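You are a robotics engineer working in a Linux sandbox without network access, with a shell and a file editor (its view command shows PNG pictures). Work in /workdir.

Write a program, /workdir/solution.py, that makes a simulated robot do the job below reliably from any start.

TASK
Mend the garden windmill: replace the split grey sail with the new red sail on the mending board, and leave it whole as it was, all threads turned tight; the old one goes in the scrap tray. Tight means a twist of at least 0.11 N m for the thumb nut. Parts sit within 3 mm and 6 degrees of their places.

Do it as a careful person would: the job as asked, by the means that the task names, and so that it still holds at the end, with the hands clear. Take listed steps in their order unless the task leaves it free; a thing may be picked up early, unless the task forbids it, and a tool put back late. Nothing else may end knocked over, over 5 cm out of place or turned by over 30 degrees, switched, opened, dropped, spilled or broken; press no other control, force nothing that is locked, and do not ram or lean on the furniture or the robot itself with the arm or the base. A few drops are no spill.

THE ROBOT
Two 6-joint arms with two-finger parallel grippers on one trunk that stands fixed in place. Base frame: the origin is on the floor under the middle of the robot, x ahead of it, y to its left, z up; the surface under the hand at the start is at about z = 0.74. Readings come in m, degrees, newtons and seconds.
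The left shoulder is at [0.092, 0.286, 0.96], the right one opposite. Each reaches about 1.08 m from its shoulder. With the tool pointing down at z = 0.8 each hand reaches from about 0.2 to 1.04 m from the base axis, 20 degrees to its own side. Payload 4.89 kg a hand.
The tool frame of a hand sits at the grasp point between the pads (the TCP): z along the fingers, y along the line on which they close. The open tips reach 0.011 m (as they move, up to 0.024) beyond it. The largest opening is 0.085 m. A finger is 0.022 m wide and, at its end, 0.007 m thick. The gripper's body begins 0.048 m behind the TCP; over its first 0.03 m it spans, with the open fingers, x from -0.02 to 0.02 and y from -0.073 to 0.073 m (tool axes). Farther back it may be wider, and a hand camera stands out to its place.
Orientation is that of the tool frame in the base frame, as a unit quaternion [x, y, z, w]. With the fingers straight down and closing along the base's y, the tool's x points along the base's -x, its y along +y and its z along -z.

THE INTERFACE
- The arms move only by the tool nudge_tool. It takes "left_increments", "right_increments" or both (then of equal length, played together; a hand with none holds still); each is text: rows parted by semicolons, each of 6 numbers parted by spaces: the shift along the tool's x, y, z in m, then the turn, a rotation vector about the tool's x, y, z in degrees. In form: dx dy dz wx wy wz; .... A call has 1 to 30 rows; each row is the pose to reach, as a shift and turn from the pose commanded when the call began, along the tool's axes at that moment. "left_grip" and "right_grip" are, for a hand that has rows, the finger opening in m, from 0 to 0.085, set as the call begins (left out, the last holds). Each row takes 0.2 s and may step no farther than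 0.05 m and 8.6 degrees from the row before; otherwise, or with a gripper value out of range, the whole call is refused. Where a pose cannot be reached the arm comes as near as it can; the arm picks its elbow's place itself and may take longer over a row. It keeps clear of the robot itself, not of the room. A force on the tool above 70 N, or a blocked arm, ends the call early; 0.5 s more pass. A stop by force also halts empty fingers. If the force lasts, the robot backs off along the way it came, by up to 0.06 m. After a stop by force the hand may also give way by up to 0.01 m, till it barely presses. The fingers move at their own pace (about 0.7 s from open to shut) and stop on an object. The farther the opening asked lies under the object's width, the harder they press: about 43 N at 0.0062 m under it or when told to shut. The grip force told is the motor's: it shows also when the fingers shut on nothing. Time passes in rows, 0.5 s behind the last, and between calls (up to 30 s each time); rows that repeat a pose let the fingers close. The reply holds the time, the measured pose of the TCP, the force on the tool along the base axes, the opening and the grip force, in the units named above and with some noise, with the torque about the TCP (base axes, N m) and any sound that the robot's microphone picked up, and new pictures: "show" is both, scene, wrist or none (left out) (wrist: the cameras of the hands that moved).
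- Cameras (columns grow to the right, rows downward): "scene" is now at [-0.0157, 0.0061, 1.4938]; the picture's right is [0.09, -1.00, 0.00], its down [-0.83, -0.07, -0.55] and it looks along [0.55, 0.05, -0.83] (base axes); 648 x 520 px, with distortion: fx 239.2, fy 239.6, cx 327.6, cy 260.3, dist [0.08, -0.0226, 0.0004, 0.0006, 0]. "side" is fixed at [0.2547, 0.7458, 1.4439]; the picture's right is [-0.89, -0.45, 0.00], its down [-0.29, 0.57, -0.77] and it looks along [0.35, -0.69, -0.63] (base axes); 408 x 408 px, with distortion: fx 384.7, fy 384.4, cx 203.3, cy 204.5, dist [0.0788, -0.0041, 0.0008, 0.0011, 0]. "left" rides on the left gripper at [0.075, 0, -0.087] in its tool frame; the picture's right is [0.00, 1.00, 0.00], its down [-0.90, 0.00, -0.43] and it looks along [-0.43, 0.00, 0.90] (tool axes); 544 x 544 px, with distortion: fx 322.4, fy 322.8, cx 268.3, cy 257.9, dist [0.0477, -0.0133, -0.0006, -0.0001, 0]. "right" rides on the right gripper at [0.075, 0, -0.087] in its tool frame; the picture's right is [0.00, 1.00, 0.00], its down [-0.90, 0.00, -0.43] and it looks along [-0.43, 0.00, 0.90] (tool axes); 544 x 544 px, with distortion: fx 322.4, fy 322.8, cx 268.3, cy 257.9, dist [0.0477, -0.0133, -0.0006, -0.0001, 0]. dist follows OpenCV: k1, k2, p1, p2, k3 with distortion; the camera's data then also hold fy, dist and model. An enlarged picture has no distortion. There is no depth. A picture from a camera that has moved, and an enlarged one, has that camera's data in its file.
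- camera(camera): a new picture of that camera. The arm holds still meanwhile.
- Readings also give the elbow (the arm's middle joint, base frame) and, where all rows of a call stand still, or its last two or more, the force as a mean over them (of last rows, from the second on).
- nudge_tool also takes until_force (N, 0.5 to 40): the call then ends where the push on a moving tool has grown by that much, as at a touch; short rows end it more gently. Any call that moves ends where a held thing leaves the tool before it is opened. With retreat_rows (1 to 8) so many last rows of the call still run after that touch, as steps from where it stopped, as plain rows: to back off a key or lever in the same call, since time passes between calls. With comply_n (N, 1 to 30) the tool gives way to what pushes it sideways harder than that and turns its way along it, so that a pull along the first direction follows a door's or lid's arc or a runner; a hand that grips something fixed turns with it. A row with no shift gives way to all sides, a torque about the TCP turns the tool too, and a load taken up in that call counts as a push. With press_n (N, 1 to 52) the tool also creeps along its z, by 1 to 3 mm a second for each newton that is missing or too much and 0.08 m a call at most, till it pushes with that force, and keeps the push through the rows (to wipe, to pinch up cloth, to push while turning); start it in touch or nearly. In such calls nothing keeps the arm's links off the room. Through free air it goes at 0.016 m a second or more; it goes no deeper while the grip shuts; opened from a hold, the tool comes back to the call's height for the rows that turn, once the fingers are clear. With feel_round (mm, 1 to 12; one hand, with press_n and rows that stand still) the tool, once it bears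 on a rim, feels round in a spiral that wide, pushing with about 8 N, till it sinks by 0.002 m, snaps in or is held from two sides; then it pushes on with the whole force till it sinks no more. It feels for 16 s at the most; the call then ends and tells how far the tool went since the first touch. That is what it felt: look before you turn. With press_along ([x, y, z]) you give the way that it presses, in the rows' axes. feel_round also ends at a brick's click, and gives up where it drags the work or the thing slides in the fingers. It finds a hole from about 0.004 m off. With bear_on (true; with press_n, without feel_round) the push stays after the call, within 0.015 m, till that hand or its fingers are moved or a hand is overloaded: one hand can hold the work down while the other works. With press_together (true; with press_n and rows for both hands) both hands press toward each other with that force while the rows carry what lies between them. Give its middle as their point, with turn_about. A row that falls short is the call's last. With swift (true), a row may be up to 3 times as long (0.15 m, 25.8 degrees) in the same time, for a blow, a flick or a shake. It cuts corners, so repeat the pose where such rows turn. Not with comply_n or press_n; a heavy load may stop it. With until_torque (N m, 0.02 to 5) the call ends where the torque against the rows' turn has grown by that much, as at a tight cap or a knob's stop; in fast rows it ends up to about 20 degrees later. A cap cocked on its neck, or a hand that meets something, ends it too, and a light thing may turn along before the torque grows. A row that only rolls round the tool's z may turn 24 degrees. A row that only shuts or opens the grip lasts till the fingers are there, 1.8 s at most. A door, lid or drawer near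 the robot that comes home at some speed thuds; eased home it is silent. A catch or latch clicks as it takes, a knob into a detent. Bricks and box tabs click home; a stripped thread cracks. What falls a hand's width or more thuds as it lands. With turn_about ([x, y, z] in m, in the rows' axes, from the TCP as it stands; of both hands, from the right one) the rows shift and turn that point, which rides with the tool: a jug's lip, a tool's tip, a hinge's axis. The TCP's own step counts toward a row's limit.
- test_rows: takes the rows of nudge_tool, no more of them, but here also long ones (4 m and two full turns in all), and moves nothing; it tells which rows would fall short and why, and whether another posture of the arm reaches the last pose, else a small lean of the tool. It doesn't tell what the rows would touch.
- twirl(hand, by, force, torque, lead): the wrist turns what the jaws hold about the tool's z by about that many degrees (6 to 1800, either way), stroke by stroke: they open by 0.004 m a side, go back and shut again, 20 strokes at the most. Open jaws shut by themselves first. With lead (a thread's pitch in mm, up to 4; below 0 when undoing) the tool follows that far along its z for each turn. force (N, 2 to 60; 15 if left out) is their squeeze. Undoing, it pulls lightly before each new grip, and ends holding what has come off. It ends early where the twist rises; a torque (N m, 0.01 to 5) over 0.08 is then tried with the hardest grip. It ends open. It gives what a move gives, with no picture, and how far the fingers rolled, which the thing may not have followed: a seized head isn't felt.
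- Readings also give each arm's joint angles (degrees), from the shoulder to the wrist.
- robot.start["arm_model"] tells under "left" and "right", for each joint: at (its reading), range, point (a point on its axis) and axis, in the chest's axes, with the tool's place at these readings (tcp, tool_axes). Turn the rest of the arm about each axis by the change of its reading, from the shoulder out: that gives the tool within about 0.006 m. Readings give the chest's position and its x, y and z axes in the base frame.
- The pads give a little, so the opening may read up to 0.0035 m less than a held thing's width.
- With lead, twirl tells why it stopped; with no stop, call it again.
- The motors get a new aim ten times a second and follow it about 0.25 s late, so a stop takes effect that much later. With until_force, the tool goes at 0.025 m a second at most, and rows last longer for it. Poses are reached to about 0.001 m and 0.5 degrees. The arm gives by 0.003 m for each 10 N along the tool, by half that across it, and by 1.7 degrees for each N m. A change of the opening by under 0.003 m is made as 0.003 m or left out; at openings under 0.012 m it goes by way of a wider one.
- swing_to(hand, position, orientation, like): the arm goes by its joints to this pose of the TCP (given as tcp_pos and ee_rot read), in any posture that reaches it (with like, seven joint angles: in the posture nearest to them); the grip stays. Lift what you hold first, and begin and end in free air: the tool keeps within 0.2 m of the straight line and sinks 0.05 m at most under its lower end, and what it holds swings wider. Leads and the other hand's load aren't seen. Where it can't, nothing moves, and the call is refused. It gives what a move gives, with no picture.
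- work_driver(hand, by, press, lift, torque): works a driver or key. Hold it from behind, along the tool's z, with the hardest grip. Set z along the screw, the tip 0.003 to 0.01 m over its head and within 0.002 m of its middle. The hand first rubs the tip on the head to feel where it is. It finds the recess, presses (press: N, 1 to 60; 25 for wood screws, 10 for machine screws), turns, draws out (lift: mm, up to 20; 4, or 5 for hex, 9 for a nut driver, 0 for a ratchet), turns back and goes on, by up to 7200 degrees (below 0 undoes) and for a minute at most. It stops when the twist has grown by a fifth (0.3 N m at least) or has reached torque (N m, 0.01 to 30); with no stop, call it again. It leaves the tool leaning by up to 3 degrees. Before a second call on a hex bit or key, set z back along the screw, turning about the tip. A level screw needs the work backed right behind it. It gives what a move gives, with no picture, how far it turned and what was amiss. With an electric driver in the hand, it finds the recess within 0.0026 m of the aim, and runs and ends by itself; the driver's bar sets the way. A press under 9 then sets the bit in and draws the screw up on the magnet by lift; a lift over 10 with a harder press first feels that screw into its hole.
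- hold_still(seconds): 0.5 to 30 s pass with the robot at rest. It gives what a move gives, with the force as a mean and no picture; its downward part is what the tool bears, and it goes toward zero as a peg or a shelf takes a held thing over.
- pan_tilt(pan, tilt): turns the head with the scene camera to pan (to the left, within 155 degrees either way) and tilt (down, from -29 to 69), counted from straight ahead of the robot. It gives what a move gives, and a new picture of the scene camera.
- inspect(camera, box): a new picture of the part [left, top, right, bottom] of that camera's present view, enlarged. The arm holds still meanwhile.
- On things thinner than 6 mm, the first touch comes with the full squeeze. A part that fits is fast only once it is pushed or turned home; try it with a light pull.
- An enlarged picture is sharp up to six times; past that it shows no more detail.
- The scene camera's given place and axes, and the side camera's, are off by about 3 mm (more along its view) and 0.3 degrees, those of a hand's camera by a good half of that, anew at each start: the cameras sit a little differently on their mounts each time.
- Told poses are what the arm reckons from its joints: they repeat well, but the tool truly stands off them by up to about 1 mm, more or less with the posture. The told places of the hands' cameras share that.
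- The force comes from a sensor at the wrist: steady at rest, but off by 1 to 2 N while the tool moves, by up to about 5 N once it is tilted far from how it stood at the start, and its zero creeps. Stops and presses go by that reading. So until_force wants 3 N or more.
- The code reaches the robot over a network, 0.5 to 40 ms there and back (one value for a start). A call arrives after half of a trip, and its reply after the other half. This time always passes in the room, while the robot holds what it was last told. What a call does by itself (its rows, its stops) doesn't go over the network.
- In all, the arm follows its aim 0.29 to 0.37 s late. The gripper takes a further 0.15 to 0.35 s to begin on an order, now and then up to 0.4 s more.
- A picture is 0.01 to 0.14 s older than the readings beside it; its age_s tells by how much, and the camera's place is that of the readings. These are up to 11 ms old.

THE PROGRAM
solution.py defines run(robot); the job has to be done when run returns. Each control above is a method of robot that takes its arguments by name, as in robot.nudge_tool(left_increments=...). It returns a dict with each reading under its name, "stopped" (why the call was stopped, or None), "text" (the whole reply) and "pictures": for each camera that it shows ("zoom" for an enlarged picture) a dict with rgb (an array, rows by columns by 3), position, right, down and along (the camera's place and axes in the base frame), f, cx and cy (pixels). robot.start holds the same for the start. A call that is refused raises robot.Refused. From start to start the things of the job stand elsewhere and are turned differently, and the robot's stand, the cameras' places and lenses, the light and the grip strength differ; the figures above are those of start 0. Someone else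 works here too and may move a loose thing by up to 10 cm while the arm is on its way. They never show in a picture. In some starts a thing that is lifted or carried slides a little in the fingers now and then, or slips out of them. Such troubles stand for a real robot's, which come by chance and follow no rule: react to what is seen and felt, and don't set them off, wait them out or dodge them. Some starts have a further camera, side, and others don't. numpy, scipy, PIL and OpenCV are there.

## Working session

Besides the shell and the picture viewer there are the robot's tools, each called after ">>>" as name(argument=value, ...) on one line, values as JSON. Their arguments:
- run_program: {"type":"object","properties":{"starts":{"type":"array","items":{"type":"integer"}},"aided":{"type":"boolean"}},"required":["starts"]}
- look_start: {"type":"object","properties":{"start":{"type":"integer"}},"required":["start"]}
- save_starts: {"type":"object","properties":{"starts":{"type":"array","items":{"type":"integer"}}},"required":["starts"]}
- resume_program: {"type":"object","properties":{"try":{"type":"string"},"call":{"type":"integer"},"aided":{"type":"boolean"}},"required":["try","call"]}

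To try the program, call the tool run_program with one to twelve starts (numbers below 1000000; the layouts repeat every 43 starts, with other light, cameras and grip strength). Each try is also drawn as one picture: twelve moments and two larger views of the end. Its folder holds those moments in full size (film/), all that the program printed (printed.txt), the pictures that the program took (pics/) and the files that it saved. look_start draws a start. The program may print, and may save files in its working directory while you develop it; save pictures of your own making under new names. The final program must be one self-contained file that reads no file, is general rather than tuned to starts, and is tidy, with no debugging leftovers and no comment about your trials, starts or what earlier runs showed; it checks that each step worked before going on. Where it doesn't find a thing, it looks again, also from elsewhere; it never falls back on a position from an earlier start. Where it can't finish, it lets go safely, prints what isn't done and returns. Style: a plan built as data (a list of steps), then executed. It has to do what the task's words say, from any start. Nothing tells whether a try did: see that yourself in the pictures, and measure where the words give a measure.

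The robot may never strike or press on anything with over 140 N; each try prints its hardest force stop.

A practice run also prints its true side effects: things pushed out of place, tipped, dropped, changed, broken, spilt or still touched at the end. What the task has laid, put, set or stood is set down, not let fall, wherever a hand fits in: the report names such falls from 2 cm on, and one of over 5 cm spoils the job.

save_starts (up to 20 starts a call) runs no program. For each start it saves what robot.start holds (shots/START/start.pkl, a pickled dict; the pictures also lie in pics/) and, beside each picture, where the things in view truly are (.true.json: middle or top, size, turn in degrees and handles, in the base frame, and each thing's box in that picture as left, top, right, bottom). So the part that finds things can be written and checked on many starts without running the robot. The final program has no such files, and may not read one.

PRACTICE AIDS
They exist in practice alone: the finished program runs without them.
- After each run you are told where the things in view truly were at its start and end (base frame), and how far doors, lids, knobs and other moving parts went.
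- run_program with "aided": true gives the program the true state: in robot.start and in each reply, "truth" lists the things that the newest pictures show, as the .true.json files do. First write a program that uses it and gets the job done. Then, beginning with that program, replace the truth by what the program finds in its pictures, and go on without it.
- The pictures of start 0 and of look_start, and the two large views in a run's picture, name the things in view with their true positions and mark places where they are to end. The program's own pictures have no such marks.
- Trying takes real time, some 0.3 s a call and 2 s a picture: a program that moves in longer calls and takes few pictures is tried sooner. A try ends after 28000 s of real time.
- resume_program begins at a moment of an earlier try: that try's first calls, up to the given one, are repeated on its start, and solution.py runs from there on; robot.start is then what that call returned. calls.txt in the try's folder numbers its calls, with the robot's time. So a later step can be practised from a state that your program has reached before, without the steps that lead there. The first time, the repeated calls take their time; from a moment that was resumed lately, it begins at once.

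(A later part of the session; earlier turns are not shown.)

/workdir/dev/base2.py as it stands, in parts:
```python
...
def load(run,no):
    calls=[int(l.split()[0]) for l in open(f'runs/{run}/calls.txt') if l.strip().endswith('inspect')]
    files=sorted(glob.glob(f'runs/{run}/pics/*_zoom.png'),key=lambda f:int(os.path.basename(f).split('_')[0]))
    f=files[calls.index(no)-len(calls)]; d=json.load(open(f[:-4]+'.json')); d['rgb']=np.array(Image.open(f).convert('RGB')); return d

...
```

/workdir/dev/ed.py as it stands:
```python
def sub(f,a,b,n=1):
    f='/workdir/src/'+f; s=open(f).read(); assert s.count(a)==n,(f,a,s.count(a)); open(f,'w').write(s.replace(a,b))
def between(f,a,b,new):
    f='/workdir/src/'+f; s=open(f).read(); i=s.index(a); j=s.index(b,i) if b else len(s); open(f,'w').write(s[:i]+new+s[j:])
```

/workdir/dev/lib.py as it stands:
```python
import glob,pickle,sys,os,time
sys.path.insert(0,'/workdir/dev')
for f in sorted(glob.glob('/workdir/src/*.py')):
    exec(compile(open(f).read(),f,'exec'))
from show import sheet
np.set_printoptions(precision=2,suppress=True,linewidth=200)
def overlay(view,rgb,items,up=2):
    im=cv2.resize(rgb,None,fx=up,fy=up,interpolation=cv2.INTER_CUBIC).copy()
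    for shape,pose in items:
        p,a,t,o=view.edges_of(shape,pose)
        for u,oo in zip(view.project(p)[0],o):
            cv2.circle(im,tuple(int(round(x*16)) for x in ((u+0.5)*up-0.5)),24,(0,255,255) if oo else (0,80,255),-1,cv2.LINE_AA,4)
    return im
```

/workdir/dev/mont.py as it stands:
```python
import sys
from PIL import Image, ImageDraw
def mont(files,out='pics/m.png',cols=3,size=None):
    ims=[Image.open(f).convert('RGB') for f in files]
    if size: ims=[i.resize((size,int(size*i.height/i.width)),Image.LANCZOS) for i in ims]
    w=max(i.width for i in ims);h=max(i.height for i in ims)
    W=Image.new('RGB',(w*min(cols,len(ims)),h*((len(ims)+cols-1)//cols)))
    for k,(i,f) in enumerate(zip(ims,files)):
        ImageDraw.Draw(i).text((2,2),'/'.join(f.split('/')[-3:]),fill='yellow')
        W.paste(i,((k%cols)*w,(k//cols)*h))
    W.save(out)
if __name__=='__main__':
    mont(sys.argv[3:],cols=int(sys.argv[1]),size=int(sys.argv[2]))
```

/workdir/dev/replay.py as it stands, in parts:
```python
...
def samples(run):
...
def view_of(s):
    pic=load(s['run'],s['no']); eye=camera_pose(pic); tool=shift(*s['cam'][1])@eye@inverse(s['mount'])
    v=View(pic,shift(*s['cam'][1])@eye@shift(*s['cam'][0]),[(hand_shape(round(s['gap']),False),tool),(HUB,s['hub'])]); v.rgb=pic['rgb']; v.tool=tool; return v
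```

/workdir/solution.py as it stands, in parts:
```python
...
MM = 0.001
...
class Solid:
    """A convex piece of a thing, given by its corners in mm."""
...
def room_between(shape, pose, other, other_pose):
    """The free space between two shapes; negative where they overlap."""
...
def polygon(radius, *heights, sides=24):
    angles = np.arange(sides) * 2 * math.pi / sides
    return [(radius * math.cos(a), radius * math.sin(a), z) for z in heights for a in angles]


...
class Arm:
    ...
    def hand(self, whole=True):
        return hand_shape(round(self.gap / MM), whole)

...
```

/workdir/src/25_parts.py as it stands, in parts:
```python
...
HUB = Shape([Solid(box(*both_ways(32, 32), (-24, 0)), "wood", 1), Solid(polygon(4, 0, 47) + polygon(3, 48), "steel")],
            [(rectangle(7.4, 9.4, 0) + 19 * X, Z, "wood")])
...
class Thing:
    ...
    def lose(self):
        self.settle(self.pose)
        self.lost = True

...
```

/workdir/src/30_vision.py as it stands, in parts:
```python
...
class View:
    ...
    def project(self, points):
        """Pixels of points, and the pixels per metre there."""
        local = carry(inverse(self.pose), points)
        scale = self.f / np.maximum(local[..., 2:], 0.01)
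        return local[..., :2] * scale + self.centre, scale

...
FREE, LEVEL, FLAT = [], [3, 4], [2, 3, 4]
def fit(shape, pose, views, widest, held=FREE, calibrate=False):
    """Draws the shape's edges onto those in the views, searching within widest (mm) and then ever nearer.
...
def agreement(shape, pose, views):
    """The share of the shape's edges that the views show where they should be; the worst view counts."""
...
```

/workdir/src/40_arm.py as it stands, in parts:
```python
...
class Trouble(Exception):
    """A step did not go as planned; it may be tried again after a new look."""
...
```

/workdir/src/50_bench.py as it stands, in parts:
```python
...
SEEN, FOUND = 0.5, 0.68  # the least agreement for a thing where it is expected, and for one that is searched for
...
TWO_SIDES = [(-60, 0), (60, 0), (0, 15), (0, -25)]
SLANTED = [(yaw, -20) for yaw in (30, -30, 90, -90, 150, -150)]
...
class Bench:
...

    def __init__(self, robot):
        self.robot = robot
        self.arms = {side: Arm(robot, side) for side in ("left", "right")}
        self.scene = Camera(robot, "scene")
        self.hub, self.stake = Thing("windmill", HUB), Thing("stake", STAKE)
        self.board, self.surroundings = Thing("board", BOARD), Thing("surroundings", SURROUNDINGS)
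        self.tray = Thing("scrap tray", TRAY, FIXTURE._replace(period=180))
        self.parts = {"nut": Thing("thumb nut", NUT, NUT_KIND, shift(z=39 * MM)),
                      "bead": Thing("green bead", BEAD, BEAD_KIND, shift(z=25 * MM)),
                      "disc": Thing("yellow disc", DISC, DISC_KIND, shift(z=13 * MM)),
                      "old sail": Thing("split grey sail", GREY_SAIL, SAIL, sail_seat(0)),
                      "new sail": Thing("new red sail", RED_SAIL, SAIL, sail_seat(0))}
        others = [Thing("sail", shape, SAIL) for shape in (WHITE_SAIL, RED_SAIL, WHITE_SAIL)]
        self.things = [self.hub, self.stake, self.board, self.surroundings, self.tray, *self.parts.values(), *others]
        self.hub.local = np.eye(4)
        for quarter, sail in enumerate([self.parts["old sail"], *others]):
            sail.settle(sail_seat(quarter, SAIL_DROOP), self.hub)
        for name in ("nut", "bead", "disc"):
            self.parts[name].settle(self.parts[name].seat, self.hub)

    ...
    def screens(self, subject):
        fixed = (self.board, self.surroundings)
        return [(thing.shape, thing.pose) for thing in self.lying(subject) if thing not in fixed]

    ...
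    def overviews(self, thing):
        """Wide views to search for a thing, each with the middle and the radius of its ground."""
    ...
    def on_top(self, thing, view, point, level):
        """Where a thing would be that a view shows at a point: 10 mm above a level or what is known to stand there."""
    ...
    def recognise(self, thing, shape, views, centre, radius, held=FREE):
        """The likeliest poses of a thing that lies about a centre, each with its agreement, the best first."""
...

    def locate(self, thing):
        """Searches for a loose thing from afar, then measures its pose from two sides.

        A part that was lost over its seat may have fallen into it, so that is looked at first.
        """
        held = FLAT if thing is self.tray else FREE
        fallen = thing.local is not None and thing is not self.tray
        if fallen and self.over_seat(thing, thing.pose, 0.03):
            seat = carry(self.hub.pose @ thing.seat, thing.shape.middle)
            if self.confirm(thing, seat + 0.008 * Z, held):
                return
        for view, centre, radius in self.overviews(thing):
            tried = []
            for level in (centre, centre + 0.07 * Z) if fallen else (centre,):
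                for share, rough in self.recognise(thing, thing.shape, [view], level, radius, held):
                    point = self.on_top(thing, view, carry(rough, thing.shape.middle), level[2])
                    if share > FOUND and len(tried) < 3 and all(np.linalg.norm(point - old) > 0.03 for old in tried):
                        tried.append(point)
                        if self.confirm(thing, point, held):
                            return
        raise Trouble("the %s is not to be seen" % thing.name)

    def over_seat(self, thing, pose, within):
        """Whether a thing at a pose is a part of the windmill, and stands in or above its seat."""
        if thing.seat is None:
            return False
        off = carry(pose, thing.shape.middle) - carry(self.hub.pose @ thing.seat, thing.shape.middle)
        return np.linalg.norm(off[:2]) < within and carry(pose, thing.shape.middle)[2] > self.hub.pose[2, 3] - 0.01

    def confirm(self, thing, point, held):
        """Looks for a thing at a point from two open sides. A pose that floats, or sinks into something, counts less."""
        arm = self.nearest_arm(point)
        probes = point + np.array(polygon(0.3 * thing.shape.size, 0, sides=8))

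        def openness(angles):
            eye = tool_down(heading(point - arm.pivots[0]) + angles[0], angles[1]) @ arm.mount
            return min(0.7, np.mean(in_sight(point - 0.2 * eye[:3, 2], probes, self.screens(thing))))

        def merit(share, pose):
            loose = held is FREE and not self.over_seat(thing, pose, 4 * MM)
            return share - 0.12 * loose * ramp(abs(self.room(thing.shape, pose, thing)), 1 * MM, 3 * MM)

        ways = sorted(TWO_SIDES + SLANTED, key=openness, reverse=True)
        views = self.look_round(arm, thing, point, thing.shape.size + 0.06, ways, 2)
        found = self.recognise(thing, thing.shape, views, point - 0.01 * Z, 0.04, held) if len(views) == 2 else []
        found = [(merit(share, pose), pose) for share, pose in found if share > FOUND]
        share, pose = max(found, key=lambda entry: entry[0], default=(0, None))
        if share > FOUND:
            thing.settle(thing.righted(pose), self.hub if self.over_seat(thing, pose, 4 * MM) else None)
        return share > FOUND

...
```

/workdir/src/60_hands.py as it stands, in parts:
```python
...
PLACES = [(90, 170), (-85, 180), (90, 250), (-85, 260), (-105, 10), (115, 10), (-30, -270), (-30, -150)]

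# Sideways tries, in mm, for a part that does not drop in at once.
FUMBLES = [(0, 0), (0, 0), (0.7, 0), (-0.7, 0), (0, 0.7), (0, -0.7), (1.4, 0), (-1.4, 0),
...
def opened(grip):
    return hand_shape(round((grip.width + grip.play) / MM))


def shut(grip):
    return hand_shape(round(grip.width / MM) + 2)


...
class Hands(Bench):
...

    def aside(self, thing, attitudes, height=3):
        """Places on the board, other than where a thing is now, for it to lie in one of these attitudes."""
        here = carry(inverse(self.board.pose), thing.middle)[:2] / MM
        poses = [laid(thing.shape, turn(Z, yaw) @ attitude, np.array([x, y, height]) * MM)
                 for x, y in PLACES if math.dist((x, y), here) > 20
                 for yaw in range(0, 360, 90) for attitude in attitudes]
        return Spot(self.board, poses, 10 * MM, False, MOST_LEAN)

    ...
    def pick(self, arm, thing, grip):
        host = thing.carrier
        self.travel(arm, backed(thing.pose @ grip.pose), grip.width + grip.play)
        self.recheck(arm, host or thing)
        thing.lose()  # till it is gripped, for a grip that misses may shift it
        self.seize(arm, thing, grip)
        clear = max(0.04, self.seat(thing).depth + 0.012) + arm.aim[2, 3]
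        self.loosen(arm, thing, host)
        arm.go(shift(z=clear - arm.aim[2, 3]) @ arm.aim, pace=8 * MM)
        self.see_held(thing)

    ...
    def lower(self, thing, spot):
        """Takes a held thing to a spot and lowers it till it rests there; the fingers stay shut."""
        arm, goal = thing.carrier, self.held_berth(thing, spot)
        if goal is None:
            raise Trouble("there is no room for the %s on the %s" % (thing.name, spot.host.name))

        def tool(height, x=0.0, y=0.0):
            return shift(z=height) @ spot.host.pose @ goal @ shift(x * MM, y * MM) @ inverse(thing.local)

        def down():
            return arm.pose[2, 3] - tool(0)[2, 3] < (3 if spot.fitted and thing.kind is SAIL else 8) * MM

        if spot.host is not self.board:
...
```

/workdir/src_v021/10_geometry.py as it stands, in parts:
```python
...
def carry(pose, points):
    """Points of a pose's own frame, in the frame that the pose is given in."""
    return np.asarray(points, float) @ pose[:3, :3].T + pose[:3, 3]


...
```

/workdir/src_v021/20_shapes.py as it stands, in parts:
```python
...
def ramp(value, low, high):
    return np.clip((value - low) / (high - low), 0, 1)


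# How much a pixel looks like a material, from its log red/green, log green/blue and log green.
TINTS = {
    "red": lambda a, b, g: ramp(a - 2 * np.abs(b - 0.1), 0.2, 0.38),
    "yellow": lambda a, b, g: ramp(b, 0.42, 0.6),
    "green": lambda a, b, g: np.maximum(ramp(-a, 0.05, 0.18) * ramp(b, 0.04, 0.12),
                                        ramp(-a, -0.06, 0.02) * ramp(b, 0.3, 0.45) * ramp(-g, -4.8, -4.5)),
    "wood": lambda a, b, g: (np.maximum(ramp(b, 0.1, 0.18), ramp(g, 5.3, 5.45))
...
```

```bash
cd /workdir && grep -v "agree" runs/025_start91/log.txt | grep -n "SET yellow\|TROUBLE\|until_force\|grip': 0.01}" | cut -c1-200 | head -50;  awk '/<- recognise/{k=$3" "$4; if(!(k in m)){o[n++]=k; m[k]=0} if($2>m[k])m[k]=$2} END{for(i=0;i<n&&i<30;i++)printf "%s %s; ",o[i],m[o[i]]}' runs/025_start91/log.txt
```

```text
4:    SET yellow disc <- __init__ [ 0.  0. 19.] [0. 0. 0.] err  d  
9:    SET yellow disc <- confirm [573.54  95.88 756.98] [-136.4    0.1    0.4] err [-0.46 -0.12 -1.02] d [ 0.23 -0.16 -0.55] 
10:    SET yellow disc <- lose [573.54  95.88 756.98] [-136.4    0.1    0.4] err [-0.46 -0.12 -1.02] d [0. 0. 0.] 
11:  #283 t649 nudge l r21 {'grip': 0.01} p [573.4  49.6 827.5] f [ 1.  -1.1  1.1] mz 0.08 g 9.6 j6 -50.6  
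12:  #284 t654 nudge l r18 {'until_force': 4.0} p [574.4  75.6 789.8] f [ 1.  -0.6  2.5] mz 0.09 g 9.6 j6 -52.3 STOP 18 (left hand): touch 
14:  #286 t658 nudge l r14 {'until_force': 14} p [573.3  35.5 789.8] f [0.6 1.4 4.9] mz 0.08 g 9.6 j6 -49.4  
54:TROUBLE Trouble('the yellow disc is not to be seen') 
98:TROUBLE Trouble('the yellow disc is not to be seen') 
142:TROUBLE Trouble('the yellow disc is not to be seen') 
157:    SET yellow disc <- confirm [572.81  59.51 757.06] [-147.6    0.3    0.8] err [-0.19 -0.49 -0.94] d [ -0.69 -36.41   0.08] 
160:    SET yellow disc <- recheck [573.26  60.14 757.06] [-147.1    0.3    0.8] err [ 0.26  0.14 -0.94] d [ 0.45  0.63 -0.  ] 
161:    SET yellow disc <- lose [573.26  60.14 757.06] [-147.1    0.3    0.8] err [ 0.26  0.14 -0.94] d [0. 0. 0.] 
163:  #527 t1313 nudge l r6 {'until_force': 6} p [572.9  60.6 774.1] f [-0.6  0.4 -1. ] mz -0.01 g 65.9 j6 77.9  
165:    SET yellow disc <- seize [573.24  60.48 757.07] [-147.3    0.2    0.6] err [ 0.24  0.48 -0.93] d [-0.05  0.36  0.02] inhand [-0.   -0.   22.83] [ -0.   -0.  157.5]
168:    SET yellow disc <- see_held [572.99  60.11 803.89] [-146.3    0.1    0.3] err [-0.01  0.11 -1.11] d [-0.27  0.05 -0.18] inhand [ 0.11  0.26 23.01] [  0.   -0.4 158.5]
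172:    SET yellow disc <- see_held [559.99 168.88 876.9 ] [-135.5    0.3   -0.1] err [-0.01  0.88 -1.1 ] d [ 0.29  0.29 -0.29] inhand [-0.27  0.11 23.3 ] [ -0.2  -0.3 158.8]
174:  #537 t1328 nudge l r30 {'until_force': 4.0} p [560.  169.  871.1] f [-1.5  0.1 -1. ] mz -0.01 g 51.5 j6 78.1 STOP 12 (left hand): touch 
177:    SET yellow disc <- release [560.45 168.78 828.3 ] [-135.9   -0.3    0.3] err [-0.55 -0.22 -1.7 ] d [0. 0. 0.] 
181:    SET yellow disc <- measure [560.47 169.69 829.38] [-136.9    0.1    0.3] err [-0.53  0.69 -1.62] d [0.05 0.93 1.08] 
182:    SET yellow disc <- mount [559.94 169.62 829.88] [-135.4   -0.     0. ] err [-1.06  0.62 -1.12] d [-0.57 -0.05  0.5 ] 
[278] <- 0.99; [280, 282] 1.00; [289] <- 1.00; [291, 293] 0.61; [295, 297] 0.46; [298] <- 0.88; [300, 302] 0.28; [304, 306] 0.58; [309] <- 1.00; [312, 314] 0.64; [317] <- 1.00; [320, 322] 0.63; [324] <- 0.86; [326, 328] 0.55; [330] <- 0.99; [332, 334] 0.63; [337] <- 0.96; [340, 342] 0.60; [345] <- 0.99; [348, 350] 0.62; [361] <- 1.00; [363, 365] 0.60; [367, 369] 0.08; [370] <- 0.89; [372, 374] 0.63; [376, 378] 0.48; [381] <- 1.00; [384, 386] 0.46; [389] <- 1.00; [392, 394] 0.62; 
```

```bash
cd /workdir && grep -E "^  #(279|281|290|292|311|313|347|349) " runs/025_start91/log.txt | cut -c1-130; python3 dev/mont.py 4 400 runs/025_start91/fit_291_0.jpg runs/025_start91/fit_293_0.jpg runs/025_start91/fit_312_0.jpg runs/025_start91/fit_314_0.jpg; grep "agree" runs/025_start91/log.txt | grep "291, 293" | head -12 | tr '\n' ' '
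```

```text
  #279 t625 nudge l r15 {'grip': 0.085} p [572.3 125.8 898.1] f [-0.7 -0.3 -0.2] mz 0.01 g 85.1 j6 -76.0  
  #281 t630 nudge l r19 {'grip': 0.085} p [544.6  82.7 898.2] f [-1.3  0.2  0. ] mz 0.0 g 85.1 j6 49.5  
  #290 t670 nudge r r17 {'grip': 0.085} p [540.3  68.8 895.2] f [-0.5  0.  -0.3] mz -0.01 g 85.1 j6 51.0  
  #292 t674 nudge r r18 {'grip': 0.085} p [578.2  31.2 897.3] f [-0.2  0.2 -0.9] mz -0.04 g 85.1 j6 -73.5  
  #311 t732 nudge r r16 {'grip': 0.085} p [542.2  68.6 894.7] f [-0.8 -0.6 -0.4] mz -0.04 g 85.1 j6 51.1  
  #313 t737 nudge r r19 {'grip': 0.085} p [580.4  31.3 897.2] f [-0.6 -0.3 -0.4] mz -0.03 g 85.1 j6 -73.4  
  #347 t832 nudge r r16 {'grip': 0.085} p [543.9  69.3 896.3] f [-1.  -0.3 -0.7] mz -0.05 g 85.1 j6 51.2  
  #349 t837 nudge r r19 {'grip': 0.085} p [579.5  29.9 896.5] f [-0.9  0.  -0.3] mz -0.04 g 85.1 j6 -73.5  
     agree 0.59 [291, 293] <- recognise      agree 0.61 [291, 293] <- recognise      agree 0.27 [291, 293] <- recognise      agree 0.27 [291, 293] <- recognise      agree 0.36 [291, 293] <- recognise      agree 0.33 [291, 293] <- recognise      agree 0.30 [291, 293] <- recognise      agree 0.30 [291, 293] <- recognise      agree 0.03 [291, 293] <- recognise      agree 0.09 [291, 293] <- recognise      agree 0.02 [291, 293] <- recognise      agree 0.00 [291, 293] <- recognise 
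```

View /workdir/pics/m.png

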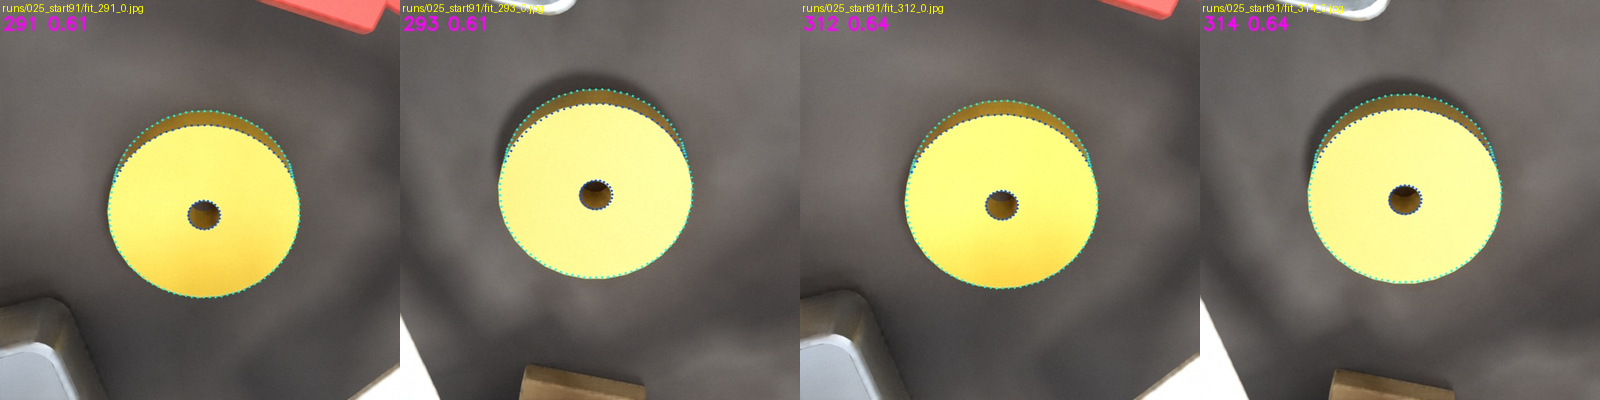

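```bash
cd /workdir && cat > /tmp/t15.py <<'EOF'
exec(open('dev/replay.py').read())
for name,pts in (('yellow disc',[(0.016,0,.012),(-.016,0,.012),(0,.016,.012),(0,-.016,.012)]),('new red sail',[(.045,0,.012),(.07,0,.0085),(.09,0,.0085)]),('green bead',[(0.008,0,.014),(-.008,0,.014),(0,.008,.014)])):
    rows=[]
    for run in sorted(os.path.basename(os.path.dirname(f)) for f in glob.glob('runs/01[78]*/log.txt')+glob.glob('runs/024*/log.txt')):
        for s in samples(run):
            if s['name']==name and s['fn']=='recheck':
                try: v=view_of(s)
                except Exception: continue
                u=v.project(carry(s['pose'],pts))[0].astype(int)
                if (u<0).any() or (u>v.extent).any(): continue
                c=np.median([v.rgb[y,x] for x,y in u],axis=0); L=np.log(c+12.); rows.append((float(TINTS[name.split()[-2]](L[0]-L[1],L[1]-L[2],L[1])),L[0]-L[1],L[1]-L[2],*c,run,s['no']))
    rows.sort(key=lambda r:(r[0],r[2] if 'disc' in name else r[1]*(1 if 'red' in name else -1))); print(name,len(rows))
    for r in rows[:5]: print('  ',np.array(r[:6]),r[6:])
EOF
python3 /tmp/t15.py; python3 - <<'EOF'
exec(open('/workdir/dev/base2.py').read())
for no in (291,293):
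    im=load('025_start91',no)['rgb']; h,w=im.shape[:2]; print(im[int(h*.4),int(w*.4)],im[int(h*.6),int(w*.55)])
EOF
```

```text
yellow disc 61
   [  0.14  -0.05   0.45 219.   230.   143.  ] ('024_start96', 153)
   [  1.     0.17   0.91 176.5  146.5   52.  ] ('018_start50', 178)
   [  1.     0.21   0.91 175.5  139.5   49.  ] ('017_start79', 164)
   [  1.     0.19   0.92 162.5  133.    46.  ] ('017_start50', 114)
   [  1.     0.21   0.92 181.   144.5   50.5 ] ('017_start79', 110)
new red sail 30
   [  0.16   0.28   0.07 255.   189.   175.  ] ('018_start96', 151)
   [  0.35   0.36   0.05 251.   171.   162.  ] ('024_start96', 188)
   [  0.81   0.48   0.03 247.   148.   143.  ] ('017_start79', 145)
   [  1.     0.43   0.08 255.   161.   148.  ] ('024_start88', 166)
   [  1.     0.47   0.09 254.   155.   141.  ] ('018_start104', 145)
green bead 60
   [  0.74  -0.15   0.32 109.   128.    90.  ] ('024_start89', 230)
   [  1.    -0.26   0.35 107.   142.    97.  ] ('018_start126', 93)
   [  1.    -0.26   0.34  96.   128.    88.  ] ('018_start126', 183)
   [  1.    -0.26   0.36 109.   145.    98.  ] ('017_start84', 207)
   [  1.    -0.26   0.32 108.   144.   101.  ] ('018_start104', 204)
[254 248 127] [254 234 103]
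[254 248 149] [253 249 156]
```

```bash
cd /workdir && cat > dev/t16.py <<'EOF'
exec(open('dev/replay.py').read())
old=dict(TINTS); new=dict(TINTS)
new['yellow']=lambda a,b,g: np.maximum(ramp(b,0.42,0.6),ramp(b-2.5*np.abs(a),0.18,0.3)*ramp(g,5.2,5.35))
new['red']=lambda a,b,g: ramp(a-2*np.abs(b-0.1)+0.12*ramp(g,4.9,5.2),0.2,0.38)
name=sys.argv[1]; rows=[]
for run in sorted(os.path.basename(os.path.dirname(f)) for f in glob.glob('runs/01[78]*/log.txt')+glob.glob('runs/024*/log.txt')):
    for s in samples(run):
        if s['name']==name and np.linalg.norm(s['err'])<3:
            r=[]
            for T in (old,new):
                TINTS.update(T)
                try: v=view_of(s)
                except Exception: break
                p=fit(s['shape'],s['pose'],[v],1.5,FLAT); r.append(agreement(s['shape'],p,[v]))
            if len(r)==2: rows.append((*r,run,s['no'],s['fn']))
A=np.array([r[:2] for r in rows]); print(name,len(rows),A.mean(0),np.percentile(A,[0,2,10],axis=0).T)
rows.sort(key=lambda r:r[1]-r[0])
for r in rows[:3]+rows[-3:]: print('  %.2f %.2f'%r[:2],r[2:])
EOF
python3 dev/t16.py "yellow disc" > /tmp/a.txt & python3 dev/t16.py "new red sail" > /tmp/b.txt; wait; cat /tmp/a.txt /tmp/b.txt
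```

```text
yellow disc 230 [0.9 0.9] [[0.64 0.67 0.76]
 [0.64 0.67 0.77]]
  0.86 0.86 ('017_start76', 115, 'see_held')
  0.84 0.84 ('017_start47', 103, 'see_held')
  0.84 0.84 ('017_start47', 105, 'see_held')
  0.80 0.92 ('024_start96', 140, 'recheck')
  0.69 0.83 ('024_start96', 153, 'recheck')
  0.70 0.85 ('024_start96', 148, 'see_held')
new red sail 142 [0.9 0.9] [[0.55 0.71 0.76]
 [0.55 0.74 0.76]]
  0.89 0.86 ('017_start49', 151, 'see_held')
  0.87 0.86 ('018_start104', 151, 'see_held')
  0.91 0.90 ('017_start76', 171, 'see_held')
  0.85 0.91 ('024_start96', 194, 'see_held')
  0.81 0.88 ('024_start96', 188, 'recheck')
  0.70 0.89 ('018_start96', 151, 'recheck')
```

```bash
cd /workdir && cat > /tmp/p6.py <<'EOF'
exec(open('/workdir/dev/ed.py').read())
sub('20_shapes.py','''# How much a pixel looks like a material, from its log red/green, log green/blue and log green.
''','''# How much a pixel looks like a material, from its log red/green, log green/blue and log green. Glare pales colours.
''')
sub('20_shapes.py','ramp(a - 2 * np.abs(b - 0.1), 0.2, 0.38)','ramp(a - 2 * np.abs(b - 0.1) + 0.12 * ramp(g, 4.9, 5.2), 0.2, 0.38)')
sub('20_shapes.py','''lambda a, b, g: ramp(b, 0.42, 0.6),''','''lambda a, b, g: np.maximum(ramp(b, 0.42, 0.6), ramp(b - 2.5 * np.abs(a), 0.18, 0.3) * ramp(g, 5.2, 5.35)),''')
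between('50_bench.py','''    def locate(self''','''    def over_seat''','''    def locate(self, thing):
        """Searches for a loose thing from afar, then measures its pose from two sides, other ones each time.

        A part that was lost over its seat may have fallen into it, so that is looked at first.
        """
        held = FLAT if thing is self.tray else FREE
        fallen = thing.local is not None and thing is not self.tray
        ways = TWO_SIDES + SLANTED
        if fallen and self.over_seat(thing, thing.pose, 0.03):
            seat = carry(self.hub.pose @ thing.seat, thing.shape.middle)
            if self.confirm(thing, seat + 0.008 * Z, held, ways):
                return
        for view, centre, radius in self.overviews(thing):
            tried = []
            for level in (centre, centre + 0.07 * Z) if fallen else (centre,):
                for share, rough in self.recognise(thing, thing.shape, [view], level, radius, held):
                    point = self.on_top(thing, view, carry(rough, thing.shape.middle), level[2])
                    if share > FOUND and len(tried) < 3 and all(np.linalg.norm(point - old) > 0.03 for old in tried):
                        tried.append(point)
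                        if self.confirm(thing, point, held, ways):
                            return
            if tried:
                ways = ways[2:] + ways[:2]
        raise Trouble("the %s is not to be seen" % thing.name)

''')
sub('50_bench.py','def confirm(self, thing, point, held):','def confirm(self, thing, point, held, ways):')
sub('50_bench.py','ways = sorted(TWO_SIDES + SLANTED, key=openness, reverse=True)','ways = sorted(ways, key=openness, reverse=True)')
EOF
python3 /tmp/p6.py; python3 build.py; python3 dev/names.py; awk 'length>120{print FILENAME":"FNR": "$0}' src/*.py
```

```text
unused ['run']
unused methods set()
unknown self. set()
long [(301, 122), (322, 121), (475, 123), (911, 121), (934, 123), (967, 127), (1072, 121), (1112, 121), (1256, 131), (1263, 126), (1290, 121)] lines 1742
src/25_parts.py:60:     blade = [(x, side * y, z) for x, y in ((52.7, 16), (94.5, 24.9), (110.5, 0)) for side in (1, -1) for z in (-2.5, 2.5)]
src/25_parts.py:81: NUT = ring_shape([Solid(polygon(15.95, 4.3, 17.2, sides=8), "black"), Solid(polygon(10.9, 0, 4.3), "black")], 17.2, 4.24)
src/30_vision.py:78:         contrast = np.maximum(self.contrast(pixels, normal, half) - self.contrast(pixels, normal[::-1] * (1, -1), half), 0)
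src/50_bench.py:97:         held = [(other.load.shape, other.load.pose) for other in self.arms.values() if other.load not in (None, subject)]
src/50_bench.py:120:         return min(self.arms.values(), key=lambda arm: np.linalg.norm(point - arm.pivots[0]) - 0.1 * (arm.side == "right"))
src/50_bench.py:153:                 and all(room_between(shape, pose, *screen) > -6 * MM for screen in self.screens(thing) if screen[0] is not HUB)
src/50_bench.py:258:         """Looks for a thing at a point from two open sides. A pose that floats, or sinks into something, counts less."""
src/50_bench.py:298:         for (ahead, more), side in itertools.product(((0.06, 0), (0.02, 0.015), (-0.02, 0.025), (-0.06, 0.03)), (1, -1)):
src/60_hands.py:120:         ways = ((shut(giving), giving.pose, opened(taking), taking.pose), (opened(giving), giving.pose, shut(taking), taking.pose))
src/60_hands.py:127:         for (x, y), yaw, tip in itertools.product(((-0.06, -0.16), (-0.12, -0.05), (-0.12, 0.1)), (0, 25, -25), (0, -20, 20)):
src/60_hands.py:154:         return min(rooms) > min(rooms[0], 1 * MM) - 0.5 * MM and np.all(after < np.maximum(before + 2 * MM, (0.13, 0.3)))
```

```bash
cd /workdir && cat > /tmp/p7.py <<'EOF'
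exec(open('/workdir/dev/ed.py').read())
sub('25_parts.py','''    blade = [(x, side * y, z) for x, y in ((52.7, 16), (94.5, 24.9), (110.5, 0)) for side in (1, -1) for z in (-2.5, 2.5)]
''','''    blade = [(x, side * y, z) for x, y in ((52.7, 16), (94.5, 24.9), (110.5, 0))
             for side in (1, -1) for z in (-2.5, 2.5)]
''')
sub('25_parts.py','''Solid(polygon(10.9, 0, 4.3), "black")], 17.2, 4.24)''','''
                  Solid(polygon(10.9, 0, 4.3), "black")], 17.2, 4.24)''')
sub('25_parts.py','''sides=8), "black"), \n''','''sides=8), "black"),\n''')
sub('30_vision.py','''        contrast = np.maximum(self.contrast(pixels, normal, half) - self.contrast(pixels, normal[::-1] * (1, -1), half), 0)
''','''        across, along = (self.contrast(pixels, way, half) for way in (normal, normal[::-1] * (1, -1)))
        contrast = np.maximum(across - along, 0)
''')
sub('50_bench.py','''        held = [(other.load.shape, other.load.pose) for other in self.arms.values() if other.load not in (None, subject)]
        hands = [(other.hand(whole=other is not arm), other.pose) for other in self.arms.values()]
''','''        arms = self.arms.values()
        held = [(other.load.shape, other.load.pose) for other in arms if other.load not in (None, subject)]
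        hands = [(other.hand(whole=other is not arm), other.pose) for other in arms]
''')
sub('50_bench.py','''self.arms.values(), key=lambda arm: np.linalg.norm(point - arm.pivots[0]) - 0.1''','''self.arms.values(),
                   key=lambda arm: np.linalg.norm(point - arm.pivots[0]) - 0.1''')
sub('50_bench.py','''                and all(room_between(shape, pose, *screen) > -6 * MM for screen in self.screens(thing) if screen[0] is not HUB)
''','''                and all(room_between(shape, pose, other, at) > -6 * MM
                        for other, at in self.screens(thing) if other is not HUB)
''')
sub('50_bench.py','from two open sides. A pose that floats, or sinks into something, counts less.','from two open sides. A pose that floats or sinks in counts less.')
sub('50_bench.py','''        for (ahead, more), side in itertools.product(((0.06, 0), (0.02, 0.015), (-0.02, 0.025), (-0.06, 0.03)), (1, -1)):
''','''        offsets = (0.06, 0), (0.02, 0.015), (-0.02, 0.025), (-0.06, 0.03)
        for (ahead, more), side in itertools.product(offsets, (1, -1)):
''')
sub('60_hands.py','''opened(taking), taking.pose), (opened(giving)''','''opened(taking), taking.pose),
                (opened(giving)''')
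sub('60_hands.py','''itertools.product(((-0.06, -0.16), (-0.12, -0.05), (-0.12, 0.1)), (0, 25, -25), (0, -20, 20)):''','''itertools.product(MEETINGS, (0, 25, -25), (0, -20, 20)):''')
sub('60_hands.py','''# Sideways tries''','''# Points of the board, in m, over which the hands can pass a thing.
MEETINGS = [(-0.06, -0.16), (-0.12, -0.05), (-0.12, 0.1)]

# Sideways tries''')
sub('60_hands.py','''        return min(rooms) > min(rooms[0], 1 * MM) - 0.5 * MM and np.all(after < np.maximum(before + 2 * MM, (0.13, 0.3)))
''','''        stays_on = np.all(after < np.maximum(before + 2 * MM, (0.13, 0.3)))
        return stays_on and min(rooms) > min(rooms[0], 1 * MM) - 0.5 * MM
''')
# a place that turned out to be taken
sub('60_hands.py','''    def aside(self, thing, attitudes, height=3):
''','''    def __init__(self, robot):
        super().__init__(robot)
        self.places = list(PLACES)

    def aside(self, thing, attitudes, height=3):
''')
sub('60_hands.py','for x, y in PLACES if math.dist','for x, y in self.places if math.dist')
sub('60_hands.py','''            thing.lose()
        raise Trouble("the %s does not come''','''            thing.lose()
        elif spot.host is self.board:
            self.places.remove(min(self.places, key=lambda xy: math.dist(xy, carry(goal, thing.shape.middle)[:2] / MM)))
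        raise Trouble("the %s does not come''')
sub('60_hands.py','''        """Takes a held thing to a spot and lowers it till it rests there; the fingers stay shut."""''','''        """Takes a held thing to a spot and lowers it till it rests there; the fingers stay shut.

        A part that will not fit is laid aside, to be looked at anew. A place on the board that is taken is given up.
        """''')
EOF
python3 /tmp/p7.py; python3 build.py; python3 dev/names.py; python3 dev/t_all2.py 41 7 | cut -c1-200; python3 -m pyflakes solution.py 2>/dev/null; grep -n -i "start \|trial\|debug\|run " solution.py | head; cp -r src src_v026
```

```text
unused ['run']
unused methods set()
unknown self. set()
long [] lines 1763
41 [-30  12 -32] PUSH r lean 0 by [-35. -20.  0.]; r tip [31. 0. 1.] w18+12 lean 31 (11s)
7 [129   9 -58] RELAY r tip [34. -0. 6.] w12 lean 33 -> tip [4. 0. 2.] (4s)
637:        start = robot.start
743:        facing = lambda s: start @ turn(spin, s)
776:        start = place(self.aim)
781:            self.aim = moved_to(target, start + way * (way @ (place(self.pose) - start)))
802:        start = self.aim
806:        turned = lambda s: start @ turn(Z, -degrees * s) if centred else about(axis, turn(Z, degrees * s)) @ start
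1358:        pose, start = thing.pose, arm.aim
1557:        nut, start = self.parts["nut"], arm.joints[5]
1734:    ("start the thumb nut on its thread", Job.start_nut, "left"),
```

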